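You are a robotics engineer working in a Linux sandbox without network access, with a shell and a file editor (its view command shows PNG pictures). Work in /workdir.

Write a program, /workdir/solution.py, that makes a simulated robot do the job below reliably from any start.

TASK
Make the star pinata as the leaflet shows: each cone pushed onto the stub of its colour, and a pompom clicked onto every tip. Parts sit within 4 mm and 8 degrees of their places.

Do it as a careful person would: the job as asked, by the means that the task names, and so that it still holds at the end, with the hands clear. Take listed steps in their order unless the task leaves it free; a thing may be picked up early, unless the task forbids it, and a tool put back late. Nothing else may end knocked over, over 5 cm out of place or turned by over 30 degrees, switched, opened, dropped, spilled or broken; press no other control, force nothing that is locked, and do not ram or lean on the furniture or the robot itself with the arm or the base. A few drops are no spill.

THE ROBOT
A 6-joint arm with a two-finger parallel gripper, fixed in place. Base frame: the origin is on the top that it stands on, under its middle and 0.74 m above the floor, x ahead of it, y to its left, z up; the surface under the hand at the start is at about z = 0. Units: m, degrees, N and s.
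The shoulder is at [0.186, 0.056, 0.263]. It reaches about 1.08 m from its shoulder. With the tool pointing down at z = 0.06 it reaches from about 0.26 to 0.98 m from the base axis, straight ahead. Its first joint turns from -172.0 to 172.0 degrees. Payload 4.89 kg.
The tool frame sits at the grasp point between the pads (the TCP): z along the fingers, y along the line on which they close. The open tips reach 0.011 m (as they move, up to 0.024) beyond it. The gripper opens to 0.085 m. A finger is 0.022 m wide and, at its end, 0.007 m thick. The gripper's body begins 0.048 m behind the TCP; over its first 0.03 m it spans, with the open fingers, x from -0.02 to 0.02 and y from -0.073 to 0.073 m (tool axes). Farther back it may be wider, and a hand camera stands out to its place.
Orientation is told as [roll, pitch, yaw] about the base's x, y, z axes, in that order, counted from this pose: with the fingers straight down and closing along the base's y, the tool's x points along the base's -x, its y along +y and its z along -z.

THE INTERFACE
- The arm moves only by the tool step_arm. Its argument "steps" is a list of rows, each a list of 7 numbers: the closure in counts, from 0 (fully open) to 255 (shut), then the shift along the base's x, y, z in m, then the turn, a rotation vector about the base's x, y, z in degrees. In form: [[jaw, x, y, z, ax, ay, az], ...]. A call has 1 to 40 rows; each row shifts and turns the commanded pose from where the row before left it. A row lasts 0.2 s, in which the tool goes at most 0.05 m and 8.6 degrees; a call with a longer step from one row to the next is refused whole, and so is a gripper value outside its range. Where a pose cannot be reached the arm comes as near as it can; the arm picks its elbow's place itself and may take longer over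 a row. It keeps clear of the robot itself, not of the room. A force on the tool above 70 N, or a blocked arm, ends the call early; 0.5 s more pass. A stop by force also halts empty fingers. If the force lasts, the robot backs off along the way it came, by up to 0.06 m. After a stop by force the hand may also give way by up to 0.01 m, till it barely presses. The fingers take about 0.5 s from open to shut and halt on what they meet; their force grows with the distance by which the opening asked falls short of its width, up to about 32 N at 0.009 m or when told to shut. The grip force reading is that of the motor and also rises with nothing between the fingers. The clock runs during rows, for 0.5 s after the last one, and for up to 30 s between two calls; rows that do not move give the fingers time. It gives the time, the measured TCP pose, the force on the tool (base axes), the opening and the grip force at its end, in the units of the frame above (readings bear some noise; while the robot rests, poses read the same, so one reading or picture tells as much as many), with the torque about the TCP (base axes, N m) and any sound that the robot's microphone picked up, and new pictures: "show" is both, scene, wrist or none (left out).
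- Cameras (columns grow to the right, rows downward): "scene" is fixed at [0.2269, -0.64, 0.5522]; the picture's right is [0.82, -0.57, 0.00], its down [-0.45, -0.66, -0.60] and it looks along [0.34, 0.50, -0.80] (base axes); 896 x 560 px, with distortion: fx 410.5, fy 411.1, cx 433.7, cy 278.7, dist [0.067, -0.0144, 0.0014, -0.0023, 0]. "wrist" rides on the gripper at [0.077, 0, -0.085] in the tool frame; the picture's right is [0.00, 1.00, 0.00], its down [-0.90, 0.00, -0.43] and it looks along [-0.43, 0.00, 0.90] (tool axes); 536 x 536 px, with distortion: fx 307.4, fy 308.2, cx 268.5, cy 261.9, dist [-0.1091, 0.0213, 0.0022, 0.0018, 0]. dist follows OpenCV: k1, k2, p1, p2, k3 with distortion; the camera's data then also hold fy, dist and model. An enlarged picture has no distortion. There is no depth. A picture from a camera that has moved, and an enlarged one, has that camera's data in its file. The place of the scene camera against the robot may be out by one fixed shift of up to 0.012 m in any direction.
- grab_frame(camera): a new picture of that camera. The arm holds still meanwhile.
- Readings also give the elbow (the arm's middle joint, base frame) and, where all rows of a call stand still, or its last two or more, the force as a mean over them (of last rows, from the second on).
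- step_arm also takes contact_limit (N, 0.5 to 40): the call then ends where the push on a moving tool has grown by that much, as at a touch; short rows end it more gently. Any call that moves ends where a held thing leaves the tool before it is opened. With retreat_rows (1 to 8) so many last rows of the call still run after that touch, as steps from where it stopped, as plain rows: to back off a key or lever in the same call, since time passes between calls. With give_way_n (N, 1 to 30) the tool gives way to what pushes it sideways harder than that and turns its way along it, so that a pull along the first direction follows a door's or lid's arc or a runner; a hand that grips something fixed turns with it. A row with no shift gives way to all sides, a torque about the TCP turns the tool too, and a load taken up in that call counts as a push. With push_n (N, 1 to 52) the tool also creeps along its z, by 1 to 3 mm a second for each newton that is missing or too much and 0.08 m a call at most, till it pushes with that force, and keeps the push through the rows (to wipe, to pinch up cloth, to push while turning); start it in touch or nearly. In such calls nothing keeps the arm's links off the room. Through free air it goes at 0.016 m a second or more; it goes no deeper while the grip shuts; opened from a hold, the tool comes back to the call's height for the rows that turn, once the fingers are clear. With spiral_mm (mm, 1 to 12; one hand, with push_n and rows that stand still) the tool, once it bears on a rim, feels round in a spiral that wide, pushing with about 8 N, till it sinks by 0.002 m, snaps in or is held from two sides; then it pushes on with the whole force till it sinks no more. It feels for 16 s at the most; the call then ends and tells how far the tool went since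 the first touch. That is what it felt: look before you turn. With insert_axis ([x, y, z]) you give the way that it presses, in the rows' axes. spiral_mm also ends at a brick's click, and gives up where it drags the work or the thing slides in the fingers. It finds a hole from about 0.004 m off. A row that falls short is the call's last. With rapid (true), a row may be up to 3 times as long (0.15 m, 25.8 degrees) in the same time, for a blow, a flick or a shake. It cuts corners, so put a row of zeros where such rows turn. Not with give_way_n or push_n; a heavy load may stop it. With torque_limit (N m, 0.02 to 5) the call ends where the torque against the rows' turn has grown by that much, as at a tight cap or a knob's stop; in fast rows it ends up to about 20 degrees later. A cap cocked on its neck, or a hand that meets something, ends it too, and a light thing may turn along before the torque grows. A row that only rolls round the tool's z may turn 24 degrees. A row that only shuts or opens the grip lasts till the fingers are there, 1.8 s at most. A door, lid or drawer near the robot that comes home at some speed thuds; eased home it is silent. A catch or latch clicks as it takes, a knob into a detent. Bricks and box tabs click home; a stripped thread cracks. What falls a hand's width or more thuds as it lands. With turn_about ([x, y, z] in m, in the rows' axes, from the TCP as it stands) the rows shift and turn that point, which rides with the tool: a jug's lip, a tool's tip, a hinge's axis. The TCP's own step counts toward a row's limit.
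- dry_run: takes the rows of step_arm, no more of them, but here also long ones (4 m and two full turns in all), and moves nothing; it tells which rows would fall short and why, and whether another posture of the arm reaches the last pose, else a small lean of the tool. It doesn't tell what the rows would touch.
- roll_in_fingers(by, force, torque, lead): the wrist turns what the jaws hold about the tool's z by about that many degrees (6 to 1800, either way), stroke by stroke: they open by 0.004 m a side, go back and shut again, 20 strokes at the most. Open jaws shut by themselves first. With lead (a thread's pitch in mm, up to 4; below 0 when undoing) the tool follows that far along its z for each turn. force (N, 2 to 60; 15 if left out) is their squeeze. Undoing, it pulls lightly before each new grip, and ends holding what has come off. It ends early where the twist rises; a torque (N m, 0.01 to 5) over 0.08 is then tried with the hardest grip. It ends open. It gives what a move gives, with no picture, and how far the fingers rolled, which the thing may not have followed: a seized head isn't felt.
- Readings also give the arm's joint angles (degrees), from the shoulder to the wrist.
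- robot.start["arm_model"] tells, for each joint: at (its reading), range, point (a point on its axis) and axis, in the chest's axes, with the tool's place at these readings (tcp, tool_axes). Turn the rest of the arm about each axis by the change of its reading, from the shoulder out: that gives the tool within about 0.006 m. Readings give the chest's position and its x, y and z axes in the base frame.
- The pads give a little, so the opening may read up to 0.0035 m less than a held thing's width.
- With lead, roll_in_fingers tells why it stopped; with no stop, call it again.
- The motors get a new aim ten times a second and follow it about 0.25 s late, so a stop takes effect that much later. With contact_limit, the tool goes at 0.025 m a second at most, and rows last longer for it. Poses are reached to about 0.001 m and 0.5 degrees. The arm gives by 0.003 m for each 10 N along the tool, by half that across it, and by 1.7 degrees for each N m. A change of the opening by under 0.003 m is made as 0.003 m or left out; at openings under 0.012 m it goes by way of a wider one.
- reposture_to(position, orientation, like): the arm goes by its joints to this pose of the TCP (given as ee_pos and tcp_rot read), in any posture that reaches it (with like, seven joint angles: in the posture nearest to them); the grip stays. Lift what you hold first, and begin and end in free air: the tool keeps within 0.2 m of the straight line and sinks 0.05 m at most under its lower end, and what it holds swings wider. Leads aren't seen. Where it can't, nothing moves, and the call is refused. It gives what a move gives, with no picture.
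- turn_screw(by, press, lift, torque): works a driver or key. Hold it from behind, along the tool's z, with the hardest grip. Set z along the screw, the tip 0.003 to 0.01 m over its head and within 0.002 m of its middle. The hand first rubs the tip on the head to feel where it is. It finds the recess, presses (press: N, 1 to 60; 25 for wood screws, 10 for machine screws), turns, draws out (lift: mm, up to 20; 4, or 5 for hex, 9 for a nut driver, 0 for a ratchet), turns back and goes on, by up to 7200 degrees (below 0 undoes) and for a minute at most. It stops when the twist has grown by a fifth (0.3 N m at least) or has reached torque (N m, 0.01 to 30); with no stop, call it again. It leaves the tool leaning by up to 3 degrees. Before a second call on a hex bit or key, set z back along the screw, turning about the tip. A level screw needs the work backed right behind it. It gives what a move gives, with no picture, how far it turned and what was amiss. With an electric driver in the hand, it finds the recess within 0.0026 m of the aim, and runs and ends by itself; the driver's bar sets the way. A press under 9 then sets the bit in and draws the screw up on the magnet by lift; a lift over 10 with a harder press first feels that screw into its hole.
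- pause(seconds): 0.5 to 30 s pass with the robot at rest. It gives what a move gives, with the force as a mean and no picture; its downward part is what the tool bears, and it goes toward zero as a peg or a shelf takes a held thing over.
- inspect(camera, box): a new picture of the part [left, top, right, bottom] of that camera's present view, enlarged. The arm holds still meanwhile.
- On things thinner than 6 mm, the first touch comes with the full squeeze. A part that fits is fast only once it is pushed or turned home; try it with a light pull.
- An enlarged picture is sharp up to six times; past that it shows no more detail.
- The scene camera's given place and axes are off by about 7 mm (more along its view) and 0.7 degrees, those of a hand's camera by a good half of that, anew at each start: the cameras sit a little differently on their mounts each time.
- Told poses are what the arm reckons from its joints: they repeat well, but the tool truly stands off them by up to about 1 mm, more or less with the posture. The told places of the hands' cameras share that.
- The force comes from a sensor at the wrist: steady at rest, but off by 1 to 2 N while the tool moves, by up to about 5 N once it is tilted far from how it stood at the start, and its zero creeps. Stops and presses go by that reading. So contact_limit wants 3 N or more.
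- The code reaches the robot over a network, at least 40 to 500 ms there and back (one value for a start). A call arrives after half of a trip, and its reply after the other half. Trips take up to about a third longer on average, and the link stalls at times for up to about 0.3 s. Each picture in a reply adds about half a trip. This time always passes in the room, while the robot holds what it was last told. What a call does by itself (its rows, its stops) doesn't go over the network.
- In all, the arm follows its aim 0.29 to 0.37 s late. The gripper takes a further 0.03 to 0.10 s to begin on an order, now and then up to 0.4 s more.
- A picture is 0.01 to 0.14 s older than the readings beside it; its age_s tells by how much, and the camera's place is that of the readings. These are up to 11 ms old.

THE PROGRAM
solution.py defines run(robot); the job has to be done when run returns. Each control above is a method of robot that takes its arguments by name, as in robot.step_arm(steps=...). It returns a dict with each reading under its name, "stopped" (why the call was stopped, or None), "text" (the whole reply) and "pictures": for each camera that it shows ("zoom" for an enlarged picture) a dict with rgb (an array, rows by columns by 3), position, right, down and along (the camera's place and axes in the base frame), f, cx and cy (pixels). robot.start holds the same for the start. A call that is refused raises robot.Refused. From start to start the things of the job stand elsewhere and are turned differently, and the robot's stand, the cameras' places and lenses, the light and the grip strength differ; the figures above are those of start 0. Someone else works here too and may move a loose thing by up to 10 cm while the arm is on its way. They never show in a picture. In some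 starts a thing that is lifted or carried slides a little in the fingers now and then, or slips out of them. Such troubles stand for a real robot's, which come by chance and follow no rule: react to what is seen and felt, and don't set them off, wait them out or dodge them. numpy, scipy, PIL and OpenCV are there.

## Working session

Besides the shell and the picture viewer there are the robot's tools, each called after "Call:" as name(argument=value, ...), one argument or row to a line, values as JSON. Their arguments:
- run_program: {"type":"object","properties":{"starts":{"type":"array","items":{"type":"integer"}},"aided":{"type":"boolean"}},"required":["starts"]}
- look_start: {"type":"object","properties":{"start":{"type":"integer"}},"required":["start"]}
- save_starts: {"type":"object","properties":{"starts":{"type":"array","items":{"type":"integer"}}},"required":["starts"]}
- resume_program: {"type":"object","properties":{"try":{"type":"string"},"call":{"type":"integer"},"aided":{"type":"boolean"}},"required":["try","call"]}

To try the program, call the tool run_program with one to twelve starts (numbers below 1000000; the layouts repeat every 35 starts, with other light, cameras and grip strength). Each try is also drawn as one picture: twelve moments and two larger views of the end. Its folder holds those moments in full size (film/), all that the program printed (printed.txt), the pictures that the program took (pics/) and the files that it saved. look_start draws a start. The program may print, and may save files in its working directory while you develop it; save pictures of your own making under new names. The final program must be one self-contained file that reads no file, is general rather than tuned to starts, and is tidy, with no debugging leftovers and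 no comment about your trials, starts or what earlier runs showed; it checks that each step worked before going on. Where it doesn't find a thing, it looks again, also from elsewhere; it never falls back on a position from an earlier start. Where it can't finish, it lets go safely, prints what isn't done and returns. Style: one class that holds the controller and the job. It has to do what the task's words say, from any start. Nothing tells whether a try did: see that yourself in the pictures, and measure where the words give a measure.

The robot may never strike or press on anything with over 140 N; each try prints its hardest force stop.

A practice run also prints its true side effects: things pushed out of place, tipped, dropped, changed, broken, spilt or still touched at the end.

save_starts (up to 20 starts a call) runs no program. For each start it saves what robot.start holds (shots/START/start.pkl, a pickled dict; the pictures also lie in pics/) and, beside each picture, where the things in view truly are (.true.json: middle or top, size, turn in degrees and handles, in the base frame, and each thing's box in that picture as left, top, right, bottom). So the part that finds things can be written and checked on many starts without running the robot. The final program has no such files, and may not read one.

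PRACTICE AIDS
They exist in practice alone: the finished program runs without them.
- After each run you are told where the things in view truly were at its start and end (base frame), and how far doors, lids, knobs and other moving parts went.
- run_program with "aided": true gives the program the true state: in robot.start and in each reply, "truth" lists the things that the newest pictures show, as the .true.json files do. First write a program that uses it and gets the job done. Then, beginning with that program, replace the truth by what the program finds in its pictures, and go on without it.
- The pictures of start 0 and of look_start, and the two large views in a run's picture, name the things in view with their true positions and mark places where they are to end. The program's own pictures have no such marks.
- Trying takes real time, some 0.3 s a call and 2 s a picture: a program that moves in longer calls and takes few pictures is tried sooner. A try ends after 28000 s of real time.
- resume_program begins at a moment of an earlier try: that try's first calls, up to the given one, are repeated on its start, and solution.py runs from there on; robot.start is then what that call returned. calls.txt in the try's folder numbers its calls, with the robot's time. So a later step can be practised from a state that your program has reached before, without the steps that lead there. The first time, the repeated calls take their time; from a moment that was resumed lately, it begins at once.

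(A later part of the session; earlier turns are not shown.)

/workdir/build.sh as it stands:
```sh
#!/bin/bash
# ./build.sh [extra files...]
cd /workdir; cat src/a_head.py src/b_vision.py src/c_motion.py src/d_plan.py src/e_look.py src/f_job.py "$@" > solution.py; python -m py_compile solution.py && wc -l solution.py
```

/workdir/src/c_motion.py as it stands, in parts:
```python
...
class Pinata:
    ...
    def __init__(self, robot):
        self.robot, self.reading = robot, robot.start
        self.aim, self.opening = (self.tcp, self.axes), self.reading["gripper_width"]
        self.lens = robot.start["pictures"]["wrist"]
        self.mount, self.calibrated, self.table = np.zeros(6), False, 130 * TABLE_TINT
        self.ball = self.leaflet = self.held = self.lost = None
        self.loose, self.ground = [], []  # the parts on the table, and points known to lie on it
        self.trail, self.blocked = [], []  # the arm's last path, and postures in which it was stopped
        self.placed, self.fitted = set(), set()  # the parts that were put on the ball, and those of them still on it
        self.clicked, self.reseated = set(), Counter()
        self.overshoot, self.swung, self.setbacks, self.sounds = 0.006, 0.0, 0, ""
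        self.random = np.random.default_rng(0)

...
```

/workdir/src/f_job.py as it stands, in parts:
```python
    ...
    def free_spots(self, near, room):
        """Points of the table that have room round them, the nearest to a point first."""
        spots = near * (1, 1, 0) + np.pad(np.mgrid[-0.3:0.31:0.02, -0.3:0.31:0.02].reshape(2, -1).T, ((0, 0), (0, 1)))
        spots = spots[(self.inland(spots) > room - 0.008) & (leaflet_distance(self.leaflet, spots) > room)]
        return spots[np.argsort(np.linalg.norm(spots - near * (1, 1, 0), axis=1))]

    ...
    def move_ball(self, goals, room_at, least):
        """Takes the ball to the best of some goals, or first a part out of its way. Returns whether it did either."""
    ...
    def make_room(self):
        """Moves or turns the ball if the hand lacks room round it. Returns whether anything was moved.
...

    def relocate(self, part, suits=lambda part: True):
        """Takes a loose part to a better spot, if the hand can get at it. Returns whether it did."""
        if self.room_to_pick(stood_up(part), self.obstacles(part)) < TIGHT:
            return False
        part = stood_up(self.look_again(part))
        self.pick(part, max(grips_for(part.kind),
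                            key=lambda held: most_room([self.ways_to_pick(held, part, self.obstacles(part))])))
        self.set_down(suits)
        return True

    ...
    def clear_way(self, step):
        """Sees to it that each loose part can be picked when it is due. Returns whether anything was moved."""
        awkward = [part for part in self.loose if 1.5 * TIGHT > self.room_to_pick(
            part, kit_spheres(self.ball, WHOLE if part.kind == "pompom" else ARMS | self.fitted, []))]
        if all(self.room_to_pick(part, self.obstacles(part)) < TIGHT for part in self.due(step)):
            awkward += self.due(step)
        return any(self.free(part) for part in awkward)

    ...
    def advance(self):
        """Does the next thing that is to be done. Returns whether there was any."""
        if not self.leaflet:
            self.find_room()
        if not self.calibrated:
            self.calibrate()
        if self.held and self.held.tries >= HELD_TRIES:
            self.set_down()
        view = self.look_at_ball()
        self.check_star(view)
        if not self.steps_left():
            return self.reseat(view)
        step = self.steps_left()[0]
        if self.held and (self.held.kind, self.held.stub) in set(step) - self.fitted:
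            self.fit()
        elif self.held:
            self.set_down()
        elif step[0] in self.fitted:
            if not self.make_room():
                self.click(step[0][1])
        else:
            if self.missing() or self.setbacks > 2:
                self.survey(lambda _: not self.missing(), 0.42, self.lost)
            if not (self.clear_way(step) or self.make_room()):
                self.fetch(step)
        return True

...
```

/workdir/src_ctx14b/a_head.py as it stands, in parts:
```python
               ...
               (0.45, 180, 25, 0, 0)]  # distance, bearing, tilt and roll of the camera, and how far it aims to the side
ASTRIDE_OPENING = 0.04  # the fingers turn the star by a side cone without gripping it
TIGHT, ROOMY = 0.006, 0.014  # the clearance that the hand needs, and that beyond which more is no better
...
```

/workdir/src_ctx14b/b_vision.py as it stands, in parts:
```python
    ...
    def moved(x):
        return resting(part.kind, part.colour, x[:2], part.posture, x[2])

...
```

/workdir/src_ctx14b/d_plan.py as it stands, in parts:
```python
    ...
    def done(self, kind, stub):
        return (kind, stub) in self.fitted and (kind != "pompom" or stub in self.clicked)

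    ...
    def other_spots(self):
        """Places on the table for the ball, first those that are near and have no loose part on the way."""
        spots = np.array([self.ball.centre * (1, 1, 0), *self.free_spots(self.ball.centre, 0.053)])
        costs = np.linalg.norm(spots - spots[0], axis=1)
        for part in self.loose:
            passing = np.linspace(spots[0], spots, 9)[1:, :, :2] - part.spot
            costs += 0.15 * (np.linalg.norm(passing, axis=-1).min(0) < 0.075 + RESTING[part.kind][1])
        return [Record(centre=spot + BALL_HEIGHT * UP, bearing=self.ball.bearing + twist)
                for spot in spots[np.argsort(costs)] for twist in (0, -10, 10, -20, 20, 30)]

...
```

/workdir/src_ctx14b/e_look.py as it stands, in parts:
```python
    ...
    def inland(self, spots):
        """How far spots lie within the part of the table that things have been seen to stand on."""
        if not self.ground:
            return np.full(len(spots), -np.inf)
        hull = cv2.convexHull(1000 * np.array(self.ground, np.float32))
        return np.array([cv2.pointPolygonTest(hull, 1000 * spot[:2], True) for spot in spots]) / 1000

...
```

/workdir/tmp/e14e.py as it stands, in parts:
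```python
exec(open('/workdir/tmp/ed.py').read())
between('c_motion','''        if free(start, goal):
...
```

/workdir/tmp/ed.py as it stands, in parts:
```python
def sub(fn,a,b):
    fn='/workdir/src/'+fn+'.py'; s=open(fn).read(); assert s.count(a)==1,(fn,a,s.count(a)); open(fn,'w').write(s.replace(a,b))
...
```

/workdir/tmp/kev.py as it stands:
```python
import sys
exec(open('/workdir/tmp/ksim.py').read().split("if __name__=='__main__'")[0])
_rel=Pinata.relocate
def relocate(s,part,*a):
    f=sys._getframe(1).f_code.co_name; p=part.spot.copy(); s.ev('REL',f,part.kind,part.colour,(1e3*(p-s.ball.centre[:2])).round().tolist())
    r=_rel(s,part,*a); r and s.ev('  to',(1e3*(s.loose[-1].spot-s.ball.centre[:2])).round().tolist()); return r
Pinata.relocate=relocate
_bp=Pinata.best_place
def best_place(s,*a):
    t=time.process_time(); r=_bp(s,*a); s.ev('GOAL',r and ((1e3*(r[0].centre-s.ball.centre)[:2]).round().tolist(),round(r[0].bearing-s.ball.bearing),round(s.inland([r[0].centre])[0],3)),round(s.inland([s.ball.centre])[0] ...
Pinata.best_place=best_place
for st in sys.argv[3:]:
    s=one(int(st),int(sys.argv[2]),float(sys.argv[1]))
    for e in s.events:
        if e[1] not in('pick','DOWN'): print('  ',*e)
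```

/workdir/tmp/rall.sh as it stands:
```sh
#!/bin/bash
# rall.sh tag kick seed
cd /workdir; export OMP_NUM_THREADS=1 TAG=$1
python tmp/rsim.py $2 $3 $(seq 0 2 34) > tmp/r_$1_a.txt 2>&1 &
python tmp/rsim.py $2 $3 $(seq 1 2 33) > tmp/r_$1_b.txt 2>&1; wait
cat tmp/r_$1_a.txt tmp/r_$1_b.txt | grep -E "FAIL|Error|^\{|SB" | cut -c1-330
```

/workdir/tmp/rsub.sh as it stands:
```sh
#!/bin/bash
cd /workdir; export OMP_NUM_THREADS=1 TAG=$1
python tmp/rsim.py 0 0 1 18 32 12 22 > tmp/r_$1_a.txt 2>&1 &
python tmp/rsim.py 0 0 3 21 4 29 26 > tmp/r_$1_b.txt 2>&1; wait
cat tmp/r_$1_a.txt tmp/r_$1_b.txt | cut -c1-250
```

```bash
cd /workdir && cp src/c_motion.py tmp/c_motion_bend.py && cp src_ctx14b/c_motion.py src/c_motion.py && cat > tmp/e14f.py <<'EOF'
exec(open('/workdir/tmp/ed.py').read())
sub('a_head','''ASTRIDE_OPENING =''','''WELL_INLAND = 0.22  # so far from the table's edge should the ball stand, that what slips beside it stays on the table
ASTRIDE_OPENING =''')
sub('d_plan','''        """Places on the table for the ball, first those that are near and have no loose part on the way."""
        spots = np.array([self.ball.centre * (1, 1, 0), *self.free_spots(self.ball.centre, 0.053)])
        costs = np.linalg.norm(spots - spots[0], axis=1)
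''','''        """Places on the table for the ball, first those that are near, inland and have no loose part on the way."""
        spots = np.array([self.ball.centre * (1, 1, 0), *self.free_spots(self.ball.centre, 0.053)])
        costs = np.linalg.norm(spots - spots[0], axis=1) + 3 * np.maximum(WELL_INLAND - self.inland(spots), 0)
''')
sub('f_job','''    def relocate(self''','''    def move_inland(self):
        """Takes the bare ball away from the table's edge, if that is soon done. Returns whether anything was moved."""
        least = self.inland([self.ball.centre])[0] + 0.04
        if self.fitted or least > WELL_INLAND or self.moves_inland == 6:
            return False
        self.moves_inland += 1
        goals = [goal for goal in self.other_spots() if self.inland([goal.centre])[0] > least]
        return self.move_ball(goals, self.room_ahead, 1.5 * TIGHT)

    def relocate(self''')
sub('f_job','if not (self.clear_way(step) or self.make_room()):','if not (self.clear_way(step) or self.make_room() or self.move_inland()):')
sub('c_motion','self.clicked, self.reseated = set(), Counter()','self.clicked, self.reseated, self.moves_inland = set(), Counter(), 0')
EOF
python tmp/e14f.py; ./build.sh; python tmp/lint.py | tail -2; time tmp/rsub.sh inl
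```

```text
2097 solution.py
long funcs []
long lines []
1 OK risk 0.028 ball [ 0.15 -0.39] [ 0.07 -0.24] carries 18 rows 685 t 671 [('SHIFT', 171)]
18 OK risk 0.035 ball [-0.01 -0.34] [ 0.01 -0.25] carries 16 rows 681 t 634 [('SHIFT', 89)]
32 OK risk 0.030 ball [-0.12 -0.32] [ 0.09 -0.24] carries 21 rows 649 t 725 [('SHIFT', 85), ('SHIFT', 161)]
12 OK risk 0.042 ball [-0.   -0.37] [ 0.   -0.26] carries 16 rows 673 t 631 [('SHIFT', 122)]
22 OK risk 0.057 ball [ 0.03 -0.32] [-0.02 -0.25] carries 16 rows 597 t 618 [('SHIFT', 89)]
{'lift': 0.0002, 'cone': 0.0064, 'all': 0.0386, 'down': 0.0004, 'pompom': 0.0315, 'carry': 0.0244, 'sight': 0.0083, 'fit': 0.0052, 'rosette': 0.0007, 'carries': 17.4, 'rows': 657.0, 'rowrisk': 25.1672}
3 OK risk 0.024 ball [-0.02 -0.33] [-0.   -0.24] carries 18 rows 637 t 641 [('SHIFT', 100)]
21 OK risk 0.034 ball [-0.2  -0.38] [-0.15 -0.22] carries 19 rows 713 t 702 [('SHIFT', 63), ('SHIFT', 108)]
4 OK risk 0.066 ball [ 0.1  -0.24] [ 0.09 -0.27] carries 17 rows 622 t 618 [('SHIFT', 45)]
29 OK risk 0.055 ball [-0.05 -0.26] [-0.02 -0.3 ] carries 16 rows 621 t 606 [('SHIFT', 28)]
26 OK risk 0.018 ball [ 0.08 -0.33] [ 0.14 -0.21] carries 20 rows 707 t 721 [('SHIFT', 82), ('SHIFT', 72)]
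{'lift': 0.0005, 'cone': 0.01, 'all': 0.0396, 'down': 0.0021, 'carry': 0.022, 'sight': 0.0094, 'fit': 0.0055, 'rosette': 0.0009, 'pompom': 0.0287, 'carries': 18.0, 'rows': 660.0, 'rowrisk': 24.7709}
real	4m52.786s
user	7m35.688s
sys	0m0.771s
```

```bash
cd /workdir && (tmp/rall.sh inl 0 0 > tmp/rall.txt 2>&1); cat tmp/rall.txt; cat tmp/r_inl_[ab].txt | grep -v "^{" | sort -n | cut -c1-140
```

```text
Still running in the background as job /tmp/bash_jobs.1000/a71d71547325 (pid 6413).
```

```bash
cd /workdir; cat /tmp/bash_jobs.1000/a71d71547325/stdout
```

```text
{'lift': 0.0004, 'cone': 0.0083, 'all': 0.0406, 'down': 0.0026, 'carry': 0.0245, 'sight': 0.0081, 'fit': 0.0051, 'rosette': 0.0009, 'pompom': 0.0314, 'carries': 17.6667, 'rows': 654.7222, 'rowrisk': 25.5999}
{'lift': 0.0005, 'cone': 0.0086, 'all': 0.032, 'down': 0.0013, 'pompom': 0.0227, 'carry': 0.0182, 'sight': 0.0077, 'fit': 0.0042, 'rosette': 0.0006, 'carries': 18.1765, 'rows': 670.4706, 'rowrisk': 20.5403}
0 OK risk 0.053 ball [-0.04 -0.15] [-0.01 -0.27] carries 18 rows 622 t 660 [('SHIFT', 102)]
1 OK risk 0.028 ball [ 0.15 -0.39] [ 0.07 -0.24] carries 18 rows 685 t 671 [('SHIFT', 171)]
2 OK risk 0.054 ball [-0.01 -0.28] [-0.03 -0.25] carries 16 rows 615 t 597 [('SHIFT', 28)]
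3 OK risk 0.024 ball [-0.02 -0.33] [-0.   -0.24] carries 18 rows 637 t 641 [('SHIFT', 100)]
4 OK risk 0.066 ball [ 0.1  -0.24] [ 0.09 -0.27] carries 17 rows 622 t 618 [('SHIFT', 45)]
5 OK risk 0.028 ball [ 0.08 -0.25] [ 0.09 -0.24] carries 19 rows 628 t 655 []
6 OK risk 0.032 ball [-0.1  -0.16] [-0.12 -0.22] carries 17 rows 648 t 631 [('SHIFT', 63), ('TURN', 0)]
7 OK risk 0.024 ball [ 0.1  -0.27] [-0.13 -0.21] carries 25 rows 839 t 914 [('SHIFT', 120), ('SHIFT', 113), ('SHIFT', 146), ('TURN', 0)]
8 OK risk 0.031 ball [ 0.08 -0.28] [ 0.09 -0.22] carries 17 rows 678 t 640 [('SHIFT', 72)]
9 OK risk 0.034 ball [ 0.06 -0.25] [ 0.08 -0.25] carries 16 rows 637 t 582 []
10 OK risk 0.047 ball [ 0.13 -0.19] [-0.07 -0.23] carries 20 rows 666 t 708 [('SHIFT', 63), ('SHIFT', 144)]
11 OK risk 0.062 ball [-0.04 -0.21] [ 0.02 -0.25] carries 17 rows 708 t 625 [('SHIFT', 72)]
12 OK risk 0.042 ball [-0.   -0.37] [ 0.   -0.26] carries 16 rows 673 t 631 [('SHIFT', 122)]
13 OK risk 0.030 ball [ 0.05 -0.2 ] [ 0.06 -0.25] carries 20 rows 702 t 699 [('SHIFT', 40)]
14 OK risk 0.057 ball [ 0.01 -0.23] [ 0.02 -0.24] carries 18 rows 720 t 706 [('SHIFT', 0), ('TURN', 0)]
15 OK risk 0.037 ball [ 0.15 -0.24] [ 0.07 -0.26] carries 18 rows 629 t 658 [('SHIFT', 45), ('SHIFT', 89)]
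16 OK risk 0.046 ball [-0.08 -0.3 ] [-0.07 -0.26] carries 16 rows 576 t 576 [('SHIFT', 40)]
17 OK risk 0.053 ball [-0.08 -0.15] [-0.04 -0.24] carries 16 rows 574 t 577 [('SHIFT', 108)]
18 OK risk 0.035 ball [-0.01 -0.34] [ 0.01 -0.25] carries 16 rows 681 t 634 [('SHIFT', 89)]
19 OK risk 0.042 ball [ 0.02 -0.26] [ 0.01 -0.23] carries 17 rows 622 t 622 [('SHIFT', 20)]
20 OK risk 0.023 ball [-0.02 -0.17] [-0.07 -0.23] carries 18 rows 663 t 641 [('SHIFT', 72)]
21 OK risk 0.034 ball [-0.2  -0.38] [-0.15 -0.22] carries 19 rows 713 t 702 [('SHIFT', 63), ('SHIFT', 108)]
22 OK risk 0.057 ball [ 0.03 -0.32] [-0.02 -0.25] carries 16 rows 597 t 618 [('SHIFT', 89)]
23 OK risk 0.013 ball [-0.04 -0.38] [-0.15 -0.24] carries 21 rows 682 t 754 [('SHIFT', 141), ('SHIFT', 60)]
24 OK risk 0.022 ball [-0.04 -0.35] [-0.06 -0.22] carries 19 rows 692 t 710 [('SHIFT', 89), ('SHIFT', 85), ('TURN', 0)]
25 OK risk 0.005 ball [ 0.19 -0.16] [ 0.18 -0.18] carries 17 rows 674 t 661 [('SHIFT', 63), ('SHIFT', 60)]
26 OK risk 0.018 ball [ 0.08 -0.33] [ 0.14 -0.21] carries 20 rows 707 t 721 [('SHIFT', 82), ('SHIFT', 72)]
27 OK risk 0.023 ball [ 0.07 -0.27] [ 0.11 -0.24] carries 17 rows 731 t 648 [('SHIFT', 57)]
28 OK risk 0.028 ball [ 0.04 -0.19] [ 0.06 -0.2 ] carries 16 rows 601 t 638 [('SHIFT', 20), ('TURN', 0)]
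29 OK risk 0.055 ball [-0.05 -0.26] [-0.02 -0.3 ] carries 16 rows 621 t 606 [('SHIFT', 28)]
30 OK risk 0.060 ball [-0.08 -0.27] [-0.08 -0.26] carries 17 rows 694 t 632 []
31 OK risk 0.035 ball [-0.06 -0.16] [-0.02 -0.25] carries 17 rows 681 t 617 [('SHIFT', 89)]
32 OK risk 0.030 ball [-0.12 -0.32] [ 0.09 -0.24] carries 21 rows 649 t 725 [('SHIFT', 85), ('SHIFT', 161)]
33 OK risk 0.014 ball [ 0.03 -0.12] [-0.03 -0.19] carries 18 rows 635 t 698 [('SHIFT', 113), ('TURN', 0), ('TURN', 0)]
34 OK risk 0.028 ball [-0.01 -0.33] [ 0.07 -0.21] carries 20 rows 681 t 807 [('SHIFT', 108), ('TURN', 0), ('TURN', 0), ('TURN', 0), ('TURN',
```

```bash
cd /workdir && (OMP_NUM_THREADS=1 python tmp/kev.py 0 0 7 > tmp/k2.txt &) ; OMP_NUM_THREADS=1 python tmp/kev.py 0 0 34 | cut -c1-170; sleep 45; cut -c1-150 tmp/k2.txt
```

```text
34 0 OK  cpu 22 slow 3 t 807 ["(0, 'REL', 'free', 'pompom', 'white', [419.0, 46.0])", "(0, 'DOWN', 'pompom', None)", "(0, '  to', [210.0, 224.0])", "(0, 'GOAL', ([40.0, 1
   0 REL free pompom white [419.0, 46.0]
   0   to [210.0, 224.0]
   0 GOAL ([40.0, 100.0], 10, np.float64(0.205)) 0.104 cpu 2
   0 SHIFT 108 10
   0 REL free pompom white [105.0, -13.0]
   0   to [7.0, -165.0]
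   10 REL free pompom white [162.0, -45.0]
   10   to [177.0, -99.0]
   10 REL free pompom white [36.0, 86.0]
   10 GOAL ([0.0, 0.0], 20, np.float64(0.207)) 0.207 cpu 0
   10 TURN 0 20
   11 REL free pompom white [160.0, -87.0]
   11   to [56.0, -118.0]
   13 GOAL ([0.0, 0.0], -20, np.float64(0.222)) 0.222 cpu 0
   13 REL move_ball pompom white [24.0, 72.0]
   13   to [73.0, 122.0]
   13 GOAL ([0.0, 0.0], -20, np.float64(0.222)) 0.222 cpu 0
   13 TURN 0 -20
   14 REL free pompom white [76.0, 128.0]
   14 GOAL ([0.0, 0.0], 20, np.float64(0.216)) 0.216 cpu 0
   14 TURN 0 20
   14 GOAL ([0.0, 0.0], -40, np.float64(0.216)) 0.216 cpu 0
   14 TURN 0 -40
```

```bash
cd /workdir && cut -c1-150 tmp/k2.txt; cp -r src src_ctx14c; ./build.sh src/z_debug.py; df -h /workdir | tail -1; (OMP_NUM_THREADS=1 DROP=0.08 nohup python tmp/ksim.py 0.06 1 $(seq 0 34) > tmp/k_kick1.txt 2>&1 &) ; sleep 5
```

```text
2227 solution.py
/dev/vda        252G   13G   70G  15% /
```

Call:
run_program(
  starts=[153,154,155,156,157,158,159,160,161,162,163,164],
)

```text
start 153: the program ran to its end; ended at 1657 s after 1123 calls; force stops 0; side effects: none; picture: runs/073_start153/film.png
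truly, at the start (base frame, m): pinata ball middle [0.547, -0.31, 0.092], turned 97.0 degrees; red cone middle [0.751, -0.103, 0.05], turned -14.0 degrees; yellow cone middle [0.411, -0.363, 0.05], turned 100.0 degrees; blue cone middle [0.903, -0.407, 0.05], turned -61.0 degrees; orange cone middle [0.384, -0.198, 0.05], turned -109.0 degrees; green cone middle [0.726, -0.501, 0.05], turned 59.0 degrees; purple cone middle [0.483, -0.454, 0.05], turned -79.0 degrees; pink cone middle [0.728, -0.397, 0.05], turned -178.0 degrees; gold rosette middle [0.093, -0.425, 0.005], turned 104.0 degrees; white pompom middle [0.189, -0.486, 0.013], turned 11.0 degrees; white pompom middle [0.237, -0.232, 0.013], turned -93.0 degrees; white pompom middle [0.518, -0.531, 0.013], turned -47.0 degrees; white pompom middle [0.956, -0.285, 0.013], turned -164.0 degrees; white pompom middle [0.791, -0.493, 0.013], turned 114.0 degrees; white pompom middle [0.658, -0.261, 0.013], turned -172.0 degrees; white pompom middle [0.79, -0.395, 0.013], turned -89.0 degrees
truly, at the end (base frame, m): pinata ball middle [0.564, -0.314, 0.092], turned 112.0 degrees; red cone middle [0.523, -0.217, 0.117], turned -117.0 degrees; yellow cone middle [0.459, -0.3, 0.117], turned -110.0 degrees; blue cone middle [0.499, -0.397, 0.117], turned 138.0 degrees; orange cone middle [0.603, -0.412, 0.117], turned 156.0 degrees; green cone middle [0.668, -0.33, 0.117], turned 25.0 degrees; purple cone middle [0.629, -0.232, 0.117], turned -42.0 degrees; pink cone middle [0.564, -0.315, 0.213], turned -180.0 degrees; gold rosette middle [0.563, -0.315, 0.159], turned 162.0 degrees; white pompom middle [0.408, -0.292, 0.123], turned 87.0 degrees; white pompom middle [0.662, -0.192, 0.123], turned -45.0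 degrees; white pompom middle [0.503, -0.17, 0.124], turned 19.0 degrees; white pompom middle [0.621, -0.46, 0.124], turned -162.0 degrees; white pompom middle [0.467, -0.438, 0.123], turned -40.0 degrees; white pompom middle [0.719, -0.338, 0.124], turned -90.0 degrees; white pompom middle [0.564, -0.315, 0.264], turned -100.0 degrees
fitted 15 clicked 7 setbacks 8 pics 198 cpu 197

start 154: the program ran to its end; ended at 1657 s after 1094 calls; force stops 0; side effects: none; picture: runs/073_start154/film.png
truly, at the start (base frame, m): pinata ball middle [0.361, -0.578, 0.092], turned 157.0 degrees; red cone middle [0.226, -0.396, 0.05], turned 105.0 degrees; yellow cone middle [0.39, -0.93, 0.05], turned -5.0 degrees; blue cone middle [0.41, -0.318, 0.05], turned -133.0 degrees; orange cone middle [0.35, -0.732, 0.05], turned -108.0 degrees; green cone middle [0.494, -0.27, 0.05], turned -20.0 degrees; purple cone middle [0.443, -0.808, 0.05], turned -128.0 degrees; pink cone middle [0.198, -0.482, 0.05], turned -75.0 degrees; gold rosette middle [0.539, -0.74, 0.005], turned -43.0 degrees; white pompom middle [0.28, -0.723, 0.013], turned -61.0 degrees; white pompom middle [0.229, -0.88, 0.013], turned 30.0 degrees; white pompom middle [0.362, -0.844, 0.013], turned -156.0 degrees; white pompom middle [0.287, -0.266, 0.013], turned 12.0 degrees; white pompom middle [0.446, -0.446, 0.013], turned 15.0 degrees; white pompom middle [0.236, -0.192, 0.013], turned 32.0 degrees; white pompom middle [0.341, -0.383, 0.013], turned -129.0 degrees
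truly, at the end (base frame, m): pinata ball middle [0.356, -0.578, 0.092], turned 148.0 degrees; red cone middle [0.267, -0.522, 0.117], turned 62.0 degrees; yellow cone middle [0.263, -0.626, 0.117], turned -73.0 degrees; blue cone middle [0.352, -0.683, 0.117], turned -2.0 degrees; orange cone middle [0.446, -0.634, 0.117], turned -139.0 degrees; green cone middle [0.45, -0.529, 0.117], turned 130.0 degrees; purple cone middle [0.361, -0.473, 0.117], turned -14.0 degrees; pink cone middle [0.357, -0.578, 0.213], turned -50.0 degrees; gold rosette middle [0.356, -0.578, 0.159], turned -53.0 degrees; white pompom middle [0.489, -0.66, 0.124], turned -113.0 degrees; white pompom middle [0.495, -0.505, 0.123], turned -75.0 degrees; white pompom middle [0.35, -0.735, 0.123], turned -4.0 degrees; white pompom middle [0.223, -0.496, 0.124], turned 47.0 degrees; white pompom middle [0.357, -0.578, 0.264], turned 15.0 degrees; white pompom middle [0.217, -0.649, 0.124], turned 113.0 degrees; white pompom middle [0.365, -0.421, 0.124], turned 158.0 degrees
fitted 15 clicked 7 setbacks 1 pics 183 cpu 91

start 155: the program ran to its end; ended at 1504 s after 1076 calls; force stops 0; side effects: none; picture: runs/073_start155/film.png
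truly, at the start (base frame, m): pinata ball middle [0.373, -0.41, 0.092], turned 114.0 degrees; red cone middle [0.182, -0.247, 0.05], turned 164.0 degrees; yellow cone middle [0.226, -0.732, 0.05], turned 15.0 degrees; blue cone middle [0.492, 0.041, 0.05], turned -58.0 degrees; orange cone middle [0.538, -0.802, 0.05], turned 39.0 degrees; green cone middle [0.221, -0.507, 0.05], turned 131.0 degrees; purple cone middle [0.348, -0.708, 0.05], turned -135.0 degrees; pink cone middle [0.548, -0.44, 0.05], turned -176.0 degrees; gold rosette middle [0.487, -0.887, 0.005], turned 125.0 degrees; white pompom middle [0.467, -0.806, 0.013], turned -168.0 degrees; white pompom middle [0.345, -0.545, 0.013], turned -25.0 degrees; white pompom middle [0.493, -0.591, 0.013], turned -90.0 degrees; white pompom middle [0.416, -0.153, 0.013], turned 46.0 degrees; white pompom middle [0.168, -0.11, 0.013], turned -165.0 degrees; white pompom middle [0.407, -0.085, 0.013], turned 135.0 degrees; white pompom middle [0.476, -0.166, 0.013], turned 173.0 degrees
truly, at the end (base frame, m): pinata ball middle [0.428, -0.455, 0.092], turned 104.0 degrees; red cone middle [0.401, -0.354, 0.117], turned 172.0 degrees; yellow cone middle [0.327, -0.426, 0.117], turned 17.0 degrees; blue cone middle [0.353, -0.528, 0.117], turned -49.0 degrees; orange cone middle [0.454, -0.558, 0.117], turned 10.0 degrees; green cone middle [0.53, -0.484, 0.117], turned 62.0 degrees; purple cone middle [0.503, -0.381, 0.117], turned 129.0 degrees; pink cone middle [0.428, -0.455, 0.213], turned 172.0 degrees; gold rosette middle [0.428, -0.456, 0.159], turned 135.0 degrees; white pompom middle [0.387, -0.304, 0.125], turned -60.0 degrees; white pompom middle [0.466, -0.608, 0.123], turned -173.0 degrees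; white pompom middle [0.579, -0.499, 0.123], turned 162.0 degrees; white pompom middle [0.428, -0.455, 0.264], turned 3.0 degrees; white pompom middle [0.278, -0.412, 0.124], turned -119.0 degrees; white pompom middle [0.315, -0.563, 0.124], turned -52.0 degrees; white pompom middle [0.538, -0.343, 0.125], turned 129.0 degrees
fitted 15 clicked 7 setbacks 2 pics 182 cpu 175

start 156: the program ran to its end; ended at 1504 s after 1083 calls; force stops 0; side effects: none; picture: runs/073_start156/film.png
truly, at the start (base frame, m): pinata ball middle [0.415, -0.338, 0.092], turned 149.0 degrees; red cone middle [0.574, -0.418, 0.05], turned 93.0 degrees; yellow cone middle [-0.084, -0.368, 0.05], turned 59.0 degrees; blue cone middle [0.627, -0.339, 0.05], turned 79.0 degrees; orange cone middle [0.154, -0.479, 0.05], turned -121.0 degrees; green cone middle [0.59, -0.123, 0.05], turned 59.0 degrees; purple cone middle [0.141, -0.372, 0.05], turned -26.0 degrees; pink cone middle [0.485, -0.159, 0.05], turned -169.0 degrees; gold rosette middle [0.313, -0.136, 0.005], turned 56.0 degrees; white pompom middle [0.264, -0.401, 0.013], turned 68.0 degrees; white pompom middle [0.041, -0.417, 0.013], turned -102.0 degrees; white pompom middle [0.066, -0.462, 0.013], turned 77.0 degrees; white pompom middle [0.565, -0.217, 0.013], turned 115.0 degrees; white pompom middle [0.802, -0.454, 0.013], turned 3.0 degrees; white pompom middle [0.621, -0.226, 0.013], turned 57.0 degrees; white pompom middle [0.841, -0.316, 0.013], turned 51.0 degrees
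truly, at the end (base frame, m): pinata ball middle [0.408, -0.307, 0.092], turned 179.0 degrees; red cone middle [0.303, -0.305, 0.117], turned -101.0 degrees; yellow cone middle [0.355, -0.398, 0.117], turned 153.0 degrees; blue cone middle [0.46, -0.399, 0.117], turned -166.0 degrees; orange cone middle [0.513, -0.31, 0.117], turned 86.0 degrees; green cone middle [0.462, -0.216, 0.117], turned -35.0 degrees; purple cone middle [0.358, -0.215, 0.117], turned 5.0 degrees; pink cone middle [0.409, -0.307, 0.213], turned -173.0 degrees; gold rosette middle [0.409, -0.308, 0.159], turned 47.0 degrees; white pompom middle [0.333, -0.17, 0.125], turned 172.0 degrees; white pompom middle [0.329, -0.442, 0.124], turned -11.0 degrees; white pompom middle [0.252, -0.304, 0.124], turned 82.0 degrees; white pompom middle [0.487, -0.172, 0.124], turned -34.0 degrees; white pompom middle [0.565, -0.311, 0.124], turned -84.0 degrees; white pompom middle [0.409, -0.307, 0.264], turned 40.0 degrees; white pompom middle [0.486, -0.443, 0.123], turned -4.0 degrees
fitted 15 clicked 7 setbacks 2 pics 182 cpu 160

start 157: the program ran to its end; ended at 1518 s after 1087 calls; force stops 0; side effects: none; picture: runs/073_start157/film.png
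truly, at the start (base frame, m): pinata ball middle [0.414, 0.103, 0.092], turned 56.0 degrees; red cone middle [0.653, 0.052, 0.05], turned 24.0 degrees; yellow cone middle [0.417, -0.263, 0.05], turned 155.0 degrees; blue cone middle [0.83, 0.49, 0.05], turned 150.0 degrees; orange cone middle [0.529, -0.099, 0.05], turned -46.0 degrees; green cone middle [1.008, 0.39, 0.05], turned -159.0 degrees; purple cone middle [0.304, -0.339, 0.05], turned 141.0 degrees; pink cone middle [0.669, 0.236, 0.05], turned -156.0 degrees; gold rosette middle [0.345, -0.139, 0.005], turned -33.0 degrees; white pompom middle [0.654, -0.19, 0.013], turned -150.0 degrees; white pompom middle [0.65, -0.067, 0.013], turned -53.0 degrees; white pompom middle [0.199, 0.073, 0.013], turned -79.0 degrees; white pompom middle [0.898, 0.171, 0.013], turned -131.0 degrees; white pompom middle [0.745, 0.201, 0.013], turned 132.0 degrees; white pompom middle [0.772, 0.081, 0.013], turned 3.0 degrees; white pompom middle [0.643, 0.16, 0.013], turned 48.0 degrees
truly, at the end (base frame, m): pinata ball middle [0.422, 0.023, 0.092], turned 38.0 degrees; red cone middle [0.505, 0.087, 0.117], turned -52.0 degrees; yellow cone middle [0.406, 0.127, 0.117], turned 17.0 degrees; blue cone middle [0.324, 0.062, 0.117], turned -112.0 degrees; orange cone middle [0.339, -0.043, 0.117], turned 113.0 degrees; green cone middle [0.436, -0.082, 0.117], turned 20.0 degrees; purple cone middle [0.52, -0.016, 0.117], turned 68.0 degrees; pink cone middle [0.421, 0.023, 0.213], turned -172.0 degrees; gold rosette middle [0.421, 0.023, 0.159], turned 0.0 degrees; white pompom middle [0.3, -0.076, 0.124], turned -56.0 degrees; white pompom middle [0.421, 0.023, 0.264], turned -39.0 degrees; white pompom middle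 [0.276, 0.081, 0.123], turned 89.0 degrees; white pompom middle [0.545, 0.119, 0.123], turned -47.0 degrees; white pompom middle [0.398, 0.177, 0.125], turned 176.0 degrees; white pompom middle [0.568, -0.034, 0.124], turned 74.0 degrees; white pompom middle [0.444, -0.133, 0.123], turned 40.0 degrees
fitted 15 clicked 7 setbacks 1 pics 186 cpu 105

start 158: the program ran to its end; ended at 1458 s after 1016 calls; force stops 0; side effects: none; picture: runs/073_start158/film.png
truly, at the start (base frame, m): pinata ball middle [0.665, -0.063, 0.092], turned 132.0 degrees; red cone middle [0.431, 0.319, 0.05], turned -42.0 degrees; yellow cone middle [0.964, -0.322, 0.05], turned -142.0 degrees; blue cone middle [0.506, 0.065, 0.05], turned 150.0 degrees; orange cone middle [0.99, -0.498, 0.05], turned 95.0 degrees; green cone middle [0.74, 0.036, 0.05], turned 42.0 degrees; purple cone middle [0.748, -0.448, 0.05], turned -34.0 degrees; pink cone middle [0.457, -0.024, 0.05], turned 107.0 degrees; gold rosette middle [0.57, -0.311, 0.005], turned -54.0 degrees; white pompom middle [0.738, -0.38, 0.013], turned -145.0 degrees; white pompom middle [0.766, -0.297, 0.013], turned 60.0 degrees; white pompom middle [0.868, -0.163, 0.013], turned 2.0 degrees; white pompom middle [0.433, -0.146, 0.013], turned 152.0 degrees; white pompom middle [0.353, 0.177, 0.013], turned -176.0 degrees; white pompom middle [0.495, 0.145, 0.013], turned 105.0 degrees; white pompom middle [0.38, -0.117, 0.013], turned -169.0 degrees
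truly, at the end (base frame, m): pinata ball middle [0.582, -0.106, 0.092], turned 133.0 degrees; red cone middle [0.508, -0.03, 0.117], turned -90.0 degrees; yellow cone middle [0.48, -0.131, 0.117], turned -42.0 degrees; blue cone middle [0.551, -0.207, 0.117], turned 159.0 degrees; orange cone middle [0.654, -0.182, 0.117], turned 53.0 degrees; green cone middle [0.684, -0.081, 0.117], turned -72.0 degrees; purple cone middle [0.612, -0.005, 0.117], turned 162.0 degrees; pink cone middle [0.582, -0.106, 0.213], turned 98.0 degrees; gold rosette middle [0.582, -0.106, 0.159], turned -34.0 degrees; white pompom middle [0.43, -0.144, 0.125], turned 121.0 degrees; white pompom middle [0.69, -0.219, 0.124], turned -169.0 degrees; white pompom middle [0.582, -0.106, 0.264], turned -7.0 degrees; white pompom middle [0.472, 0.006, 0.124], turned -140.0 degrees; white pompom middle [0.626, 0.044, 0.125], turned -12.0 degrees; white pompom middle [0.734, -0.068, 0.123], turned -75.0 degrees; white pompom middle [0.535, -0.256, 0.124], turned 162.0 degrees
fitted 15 clicked 7 setbacks 1 pics 174 cpu 76

start 159: the program ran to its end; ended at 1670 s after 1146 calls; force stops 0; side effects: none; picture: runs/073_start159/film.png
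truly, at the start (base frame, m): pinata ball middle [0.565, -0.366, 0.092], turned -54.0 degrees; red cone middle [0.733, -0.314, 0.05], turned 71.0 degrees; yellow cone middle [0.128, -0.438, 0.05], turned 55.0 degrees; blue cone middle [0.995, -0.366, 0.05], turned -103.0 degrees; orange cone middle [0.357, -0.451, 0.05], turned 7.0 degrees; green cone middle [0.64, -0.532, 0.05], turned 1.0 degrees; purple cone middle [0.217, -0.281, 0.05], turned -139.0 degrees; pink cone middle [0.857, -0.497, 0.05], turned 84.0 degrees; gold rosette middle [0.387, -0.2, 0.005], turned 34.0 degrees; white pompom middle [0.328, -0.308, 0.013], turned -14.0 degrees; white pompom middle [0.474, -0.538, 0.013], turned 106.0 degrees; white pompom middle [0.536, -0.506, 0.013], turned -127.0 degrees; white pompom middle [0.836, -0.178, 0.013], turned -134.0 degrees; white pompom middle [0.766, -0.562, 0.013], turned -116.0 degrees; white pompom middle [0.724, -0.218, 0.013], turned -59.0 degrees; white pompom middle [0.757, -0.413, 0.013], turned -92.0 degrees
truly, at the end (base frame, m): pinata ball middle [0.569, -0.35, 0.092], turned -65.0 degrees; red cone middle [0.615, -0.445, 0.117], turned -108.0 degrees; yellow cone middle [0.674, -0.358, 0.117], turned -96.0 degrees; blue cone middle [0.628, -0.263, 0.117], turned 149.0 degrees; orange cone middle [0.525, -0.255, 0.117], turned 42.0 degrees; green cone middle [0.464, -0.341, 0.117], turned 89.0 degrees; purple cone middle [0.509, -0.437, 0.117], turned -23.0 degrees; pink cone middle [0.569, -0.349, 0.213], turned 98.0 degrees; gold rosette middle [0.569, -0.349, 0.159], turned 33.0 degrees; white pompom middle [0.48, -0.479, 0.123], turned -28.0 degrees; white pompom middle [0.638, -0.491, 0.124], turned 23.0 degrees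; white pompom middle [0.725, -0.361, 0.125], turned 142.0 degrees; white pompom middle [0.657, -0.221, 0.124], turned -32.0 degrees; white pompom middle [0.569, -0.349, 0.264], turned -117.0 degrees; white pompom middle [0.503, -0.208, 0.124], turned -158.0 degrees; white pompom middle [0.413, -0.336, 0.124], turned 65.0 degrees
fitted 15 clicked 7 setbacks 3 pics 198 cpu 79

start 160: the program ran to its end; ended at 1710 s after 1104 calls; force stops 0; side effects: none; picture: runs/073_start160/film.png
truly, at the start (base frame, m): pinata ball middle [0.628, -0.261, 0.092], turned 128.0 degrees; red cone middle [0.587, -0.478, 0.05], turned -82.0 degrees; yellow cone middle [0.254, -0.266, 0.05], turned 107.0 degrees; blue cone middle [0.934, -0.35, 0.05], turned 164.0 degrees; orange cone middle [0.354, -0.339, 0.05], turned 117.0 degrees; green cone middle [0.82, -0.284, 0.05], turned -70.0 degrees; purple cone middle [0.469, -0.407, 0.05], turned 151.0 degrees; pink cone middle [0.86, -0.391, 0.05], turned 96.0 degrees; gold rosette middle [0.341, -0.252, 0.005], turned -2.0 degrees; white pompom middle [0.458, -0.285, 0.013], turned 171.0 degrees; white pompom middle [0.454, -0.206, 0.013], turned 100.0 degrees; white pompom middle [0.104, -0.36, 0.013], turned -39.0 degrees; white pompom middle [0.665, -0.428, 0.013], turned -113.0 degrees; white pompom middle [0.914, -0.158, 0.013], turned -133.0 degrees; white pompom middle [0.951, -0.27, 0.013], turned 28.0 degrees; white pompom middle [0.724, -0.434, 0.013], turned 49.0 degrees
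truly, at the end (base frame, m): pinata ball middle [0.589, -0.321, 0.092], turned 116.0 degrees; red cone middle [0.542, -0.227, 0.117], turned 10.0 degrees; yellow cone middle [0.484, -0.313, 0.117], turned -105.0 degrees; blue cone middle [0.531, -0.408, 0.117], turned 142.0 degrees; orange cone middle [0.635, -0.415, 0.117], turned -123.0 degrees; green cone middle [0.694, -0.328, 0.117], turned 78.0 degrees; purple cone middle [0.648, -0.233, 0.117], turned 146.0 degrees; pink cone middle [0.589, -0.321, 0.213], turned 105.0 degrees; gold rosette middle [0.589, -0.321, 0.159], turned 17.0 degrees; white pompom middle [0.745, -0.332, 0.125], turned -101.0 degrees; white pompom middle [0.677, -0.19, 0.123], turned 146.0 degrees; white pompom middle [0.433, -0.308, 0.124], turned 79.0 degrees; white pompom middle [0.518, -0.181, 0.124], turned -159.0 degrees; white pompom middle [0.658, -0.461, 0.125], turned -69.0 degrees; white pompom middle [0.502, -0.451, 0.123], turned -36.0 degrees; white pompom middle [0.589, -0.321, 0.264], turned 48.0 degrees
fitted 15 clicked 7 setbacks 1 pics 184 cpu 96

start 161: the program ran to its end; ended at 1650 s after 1125 calls; force stops 0; side effects: none; picture: runs/073_start161/film.png
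truly, at the start (base frame, m): pinata ball middle [0.441, -0.381, 0.092], turned -21.0 degrees; red cone middle [0.778, -0.323, 0.05], turned -110.0 degrees; yellow cone middle [0.33, -0.077, 0.05], turned 149.0 degrees; blue cone middle [0.668, -0.397, 0.05], turned 4.0 degrees; orange cone middle [0.352, -0.204, 0.05], turned -135.0 degrees; green cone middle [0.536, -0.126, 0.05], turned -64.0 degrees; purple cone middle [0.54, -0.228, 0.05], turned -107.0 degrees; pink cone middle [0.668, -0.251, 0.05], turned -105.0 degrees; gold rosette middle [0.428, -0.08, 0.005], turned -102.0 degrees; white pompom middle [0.192, -0.27, 0.013], turned -114.0 degrees; white pompom middle [0.416, -0.239, 0.013], turned -171.0 degrees; white pompom middle [0.658, -0.335, 0.013], turned 168.0 degrees; white pompom middle [0.883, -0.174, 0.013], turned -119.0 degrees; white pompom middle [0.805, -0.42, 0.013], turned 57.0 degrees; white pompom middle [0.641, -0.188, 0.013], turned 79.0 degrees; white pompom middle [0.945, -0.074, 0.013], turned -18.0 degrees
truly, at the end (base frame, m): pinata ball middle [0.502, -0.221, 0.092], turned -3.0 degrees; red cone middle [0.607, -0.226, 0.117], turned -6.0 degrees; yellow cone middle [0.56, -0.133, 0.117], turned 143.0 degrees; blue cone middle [0.454, -0.127, 0.117], turned 31.0 degrees; orange cone middle [0.397, -0.214, 0.117], turned -78.0 degrees; green cone middle [0.444, -0.309, 0.117], turned -33.0 degrees; purple cone middle [0.549, -0.315, 0.117], turned 41.0 degrees; pink cone middle [0.502, -0.22, 0.213], turned -114.0 degrees; gold rosette middle [0.502, -0.22, 0.159], turned -22.0 degrees; white pompom middle [0.502, -0.22, 0.264], turned -74.0 degrees; white pompom middle [0.589, -0.09, 0.124], turned -33.0 degrees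; white pompom middle [0.415, -0.351, 0.124], turned -44.0 degrees; white pompom middle [0.659, -0.228, 0.123], turned -84.0 degrees; white pompom middle [0.346, -0.211, 0.124], turned 87.0 degrees; white pompom middle [0.572, -0.361, 0.124], turned -167.0 degrees; white pompom middle [0.43, -0.082, 0.124], turned 29.0 degrees
fitted 15 clicked 7 setbacks 0 pics 191 cpu 89

start 162: the program ran to its end; ended at 1565 s after 1068 calls; force stops 0; side effects: none; picture: runs/073_start162/film.png
truly, at the start (base frame, m): pinata ball middle [0.258, 0.618, 0.092], turned -171.0 degrees; red cone middle [0.397, 0.445, 0.05], turned 111.0 degrees; yellow cone middle [0.389, 0.177, 0.05], turned -51.0 degrees; blue cone middle [0.032, 0.486, 0.05], turned 73.0 degrees; orange cone middle [0.081, 0.253, 0.05], turned -158.0 degrees; green cone middle [0.055, 0.604, 0.05], turned -120.0 degrees; purple cone middle [0.193, 0.491, 0.05], turned -66.0 degrees; pink cone middle [0.258, 0.817, 0.05], turned -159.0 degrees; gold rosette middle [0.227, 0.115, 0.005], turned 31.0 degrees; white pompom middle [0.369, 0.039, 0.013], turned -54.0 degrees; white pompom middle [0.252, 0.335, 0.013], turned -42.0 degrees; white pompom middle [0.133, 0.459, 0.013], turned -61.0 degrees; white pompom middle [0.37, 0.91, 0.013], turned 99.0 degrees; white pompom middle [0.309, 0.74, 0.013], turned 133.0 degrees; white pompom middle [0.1, 0.774, 0.013], turned -137.0 degrees; white pompom middle [0.177, 0.849, 0.013], turned 53.0 degrees
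truly, at the end (base frame, m): pinata ball middle [0.174, 0.566, 0.092], turned -145.0 degrees; red cone middle [0.088, 0.506, 0.117], turned 137.0 degrees; yellow cone middle [0.183, 0.461, 0.117], turned -7.0 degrees; blue cone middle [0.27, 0.522, 0.117], turned 49.0 degrees; orange cone middle [0.261, 0.626, 0.117], turned -43.0 degrees; green cone middle [0.166, 0.671, 0.117], turned 9.0 degrees; purple cone middle [0.08, 0.612, 0.117], turned -111.0 degrees; pink cone middle [0.175, 0.566, 0.213], turned -154.0 degrees; gold rosette middle [0.175, 0.566, 0.159], turned 96.0 degrees; white pompom middle [0.317, 0.502, 0.124], turned 69.0 degrees; white pompom middle [0.161, 0.722, 0.123], turned -159.0 degrees; white pompom middle [0.046, 0.477, 0.123], turned 122.0 degrees; white pompom middle [0.303, 0.656, 0.123], turned -27.0 degrees; white pompom middle [0.175, 0.566, 0.264], turned 140.0 degrees; white pompom middle [0.034, 0.635, 0.124], turned -122.0 degrees; white pompom middle [0.188, 0.41, 0.123], turned 170.0 degrees
fitted 15 clicked 7 setbacks 1 pics 179 cpu 78

start 163: the program ran to its end; ended at 1614 s after 1118 calls; force stops 0; side effects: none; picture: runs/073_start163/film.png
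truly, at the start (base frame, m): pinata ball middle [0.59, -0.503, 0.092], turned 4.0 degrees; red cone middle [0.825, -0.29, 0.05], turned 11.0 degrees; yellow cone middle [0.314, -0.489, 0.05], turned -130.0 degrees; blue cone middle [0.899, -0.251, 0.05], turned 116.0 degrees; orange cone middle [0.15, -0.35, 0.05], turned 96.0 degrees; green cone middle [0.718, -0.283, 0.05], turned 85.0 degrees; purple cone middle [0.437, -0.215, 0.05], turned 133.0 degrees; pink cone middle [0.697, -0.209, 0.05], turned 76.0 degrees; gold rosette middle [0.583, -0.337, 0.005], turned 51.0 degrees; white pompom middle [0.336, -0.403, 0.013], turned 57.0 degrees; white pompom middle [0.184, -0.477, 0.013], turned -156.0 degrees; white pompom middle [0.489, -0.305, 0.013], turned -120.0 degrees; white pompom middle [0.546, -0.207, 0.013], turned 146.0 degrees; white pompom middle [0.666, -0.374, 0.013], turned 136.0 degrees; white pompom middle [0.902, -0.417, 0.013], turned 31.0 degrees; white pompom middle [0.721, -0.485, 0.013], turned -175.0 degrees
truly, at the end (base frame, m): pinata ball middle [0.509, -0.345, 0.092], turned -4.0 degrees; red cone middle [0.614, -0.353, 0.117], turned -90.0 degrees; yellow cone middle [0.569, -0.259, 0.117], turned 146.0 degrees; blue cone middle [0.464, -0.25, 0.117], turned -162.0 degrees; orange cone middle [0.404, -0.337, 0.117], turned -106.0 degrees; green cone middle [0.449, -0.432, 0.117], turned 161.0 degrees; purple cone middle [0.554, -0.44, 0.117], turned 26.0 degrees; pink cone middle [0.509, -0.345, 0.213], turned 59.0 degrees; gold rosette middle [0.509, -0.345, 0.159], turned 95.0 degrees; white pompom middle [0.665, -0.357, 0.123], turned 63.0 degrees; white pompom middle [0.599, -0.217, 0.124], turned 141.0 degrees; white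 pompom middle [0.575, -0.487, 0.125], turned 14.0 degrees; white pompom middle [0.442, -0.204, 0.125], turned 32.0 degrees; white pompom middle [0.353, -0.333, 0.123], turned 126.0 degrees; white pompom middle [0.509, -0.345, 0.264], turned 13.0 degrees; white pompom middle [0.419, -0.473, 0.123], turned -28.0 degrees
fitted 15 clicked 7 setbacks 0 pics 189 cpu 96

start 164: the program ran to its end; ended at 1945 s after 1195 calls; force stops 0; side effects: none; picture: runs/073_start164/film.png
truly, at the start (base frame, m): pinata ball middle [0.451, -0.552, 0.092], turned 52.0 degrees; red cone middle [0.423, -0.39, 0.05], turned 121.0 degrees; yellow cone middle [0.277, -0.696, 0.05], turned -179.0 degrees; blue cone middle [0.304, -0.622, 0.05], turned 92.0 degrees; orange cone middle [0.277, -0.776, 0.05], turned -12.0 degrees; green cone middle [0.231, -0.63, 0.05], turned 160.0 degrees; purple cone middle [0.191, -0.747, 0.05], turned -9.0 degrees; pink cone middle [0.268, -0.392, 0.05], turned -110.0 degrees; gold rosette middle [0.444, -0.713, 0.005], turned -180.0 degrees; white pompom middle [0.335, -0.775, 0.013], turned -112.0 degrees; white pompom middle [0.242, -0.881, 0.013], turned 99.0 degrees; white pompom middle [0.34, -0.827, 0.013], turned 103.0 degrees; white pompom middle [0.241, -0.288, 0.013], turned -11.0 degrees; white pompom middle [0.508, -0.377, 0.013], turned -106.0 degrees; white pompom middle [0.32, -0.308, 0.013], turned -81.0 degrees; white pompom middle [0.373, -0.062, 0.013], turned 175.0 degrees
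truly, at the end (base frame, m): pinata ball middle [0.312, -0.577, 0.092], turned 83.0 degrees; red cone middle [0.324, -0.472, 0.117], turned -7.0 degrees; yellow cone middle [0.228, -0.514, 0.117], turned 152.0 degrees; blue cone middle [0.215, -0.618, 0.117], turned 114.0 degrees; orange cone middle [0.299, -0.681, 0.117], turned 25.0 degrees; green cone middle [0.396, -0.64, 0.117], turned 49.0 degrees; purple cone middle [0.409, -0.536, 0.117], turned -63.0 degrees; pink cone middle [0.312, -0.577, 0.213], turned -97.0 degrees; gold rosette middle [0.312, -0.577, 0.159], turned -157.0 degrees; white pompom middle [0.168, -0.637, 0.124], turned -36.0 degrees; white pompom middle [0.292, -0.732, 0.125], turned -175.0 degrees; white pompom middle [0.187, -0.483, 0.123], turned 20.0 degrees; white pompom middle [0.438, -0.671, 0.123], turned 60.0 degrees; white pompom middle [0.312, -0.577, 0.264], turned -114.0 degrees; white pompom middle [0.456, -0.515, 0.123], turned 116.0 degrees; white pompom middle [0.329, -0.421, 0.124], turned 170.0 degrees
fitted 15 clicked 7 setbacks 6 pics 208 cpu 218
```

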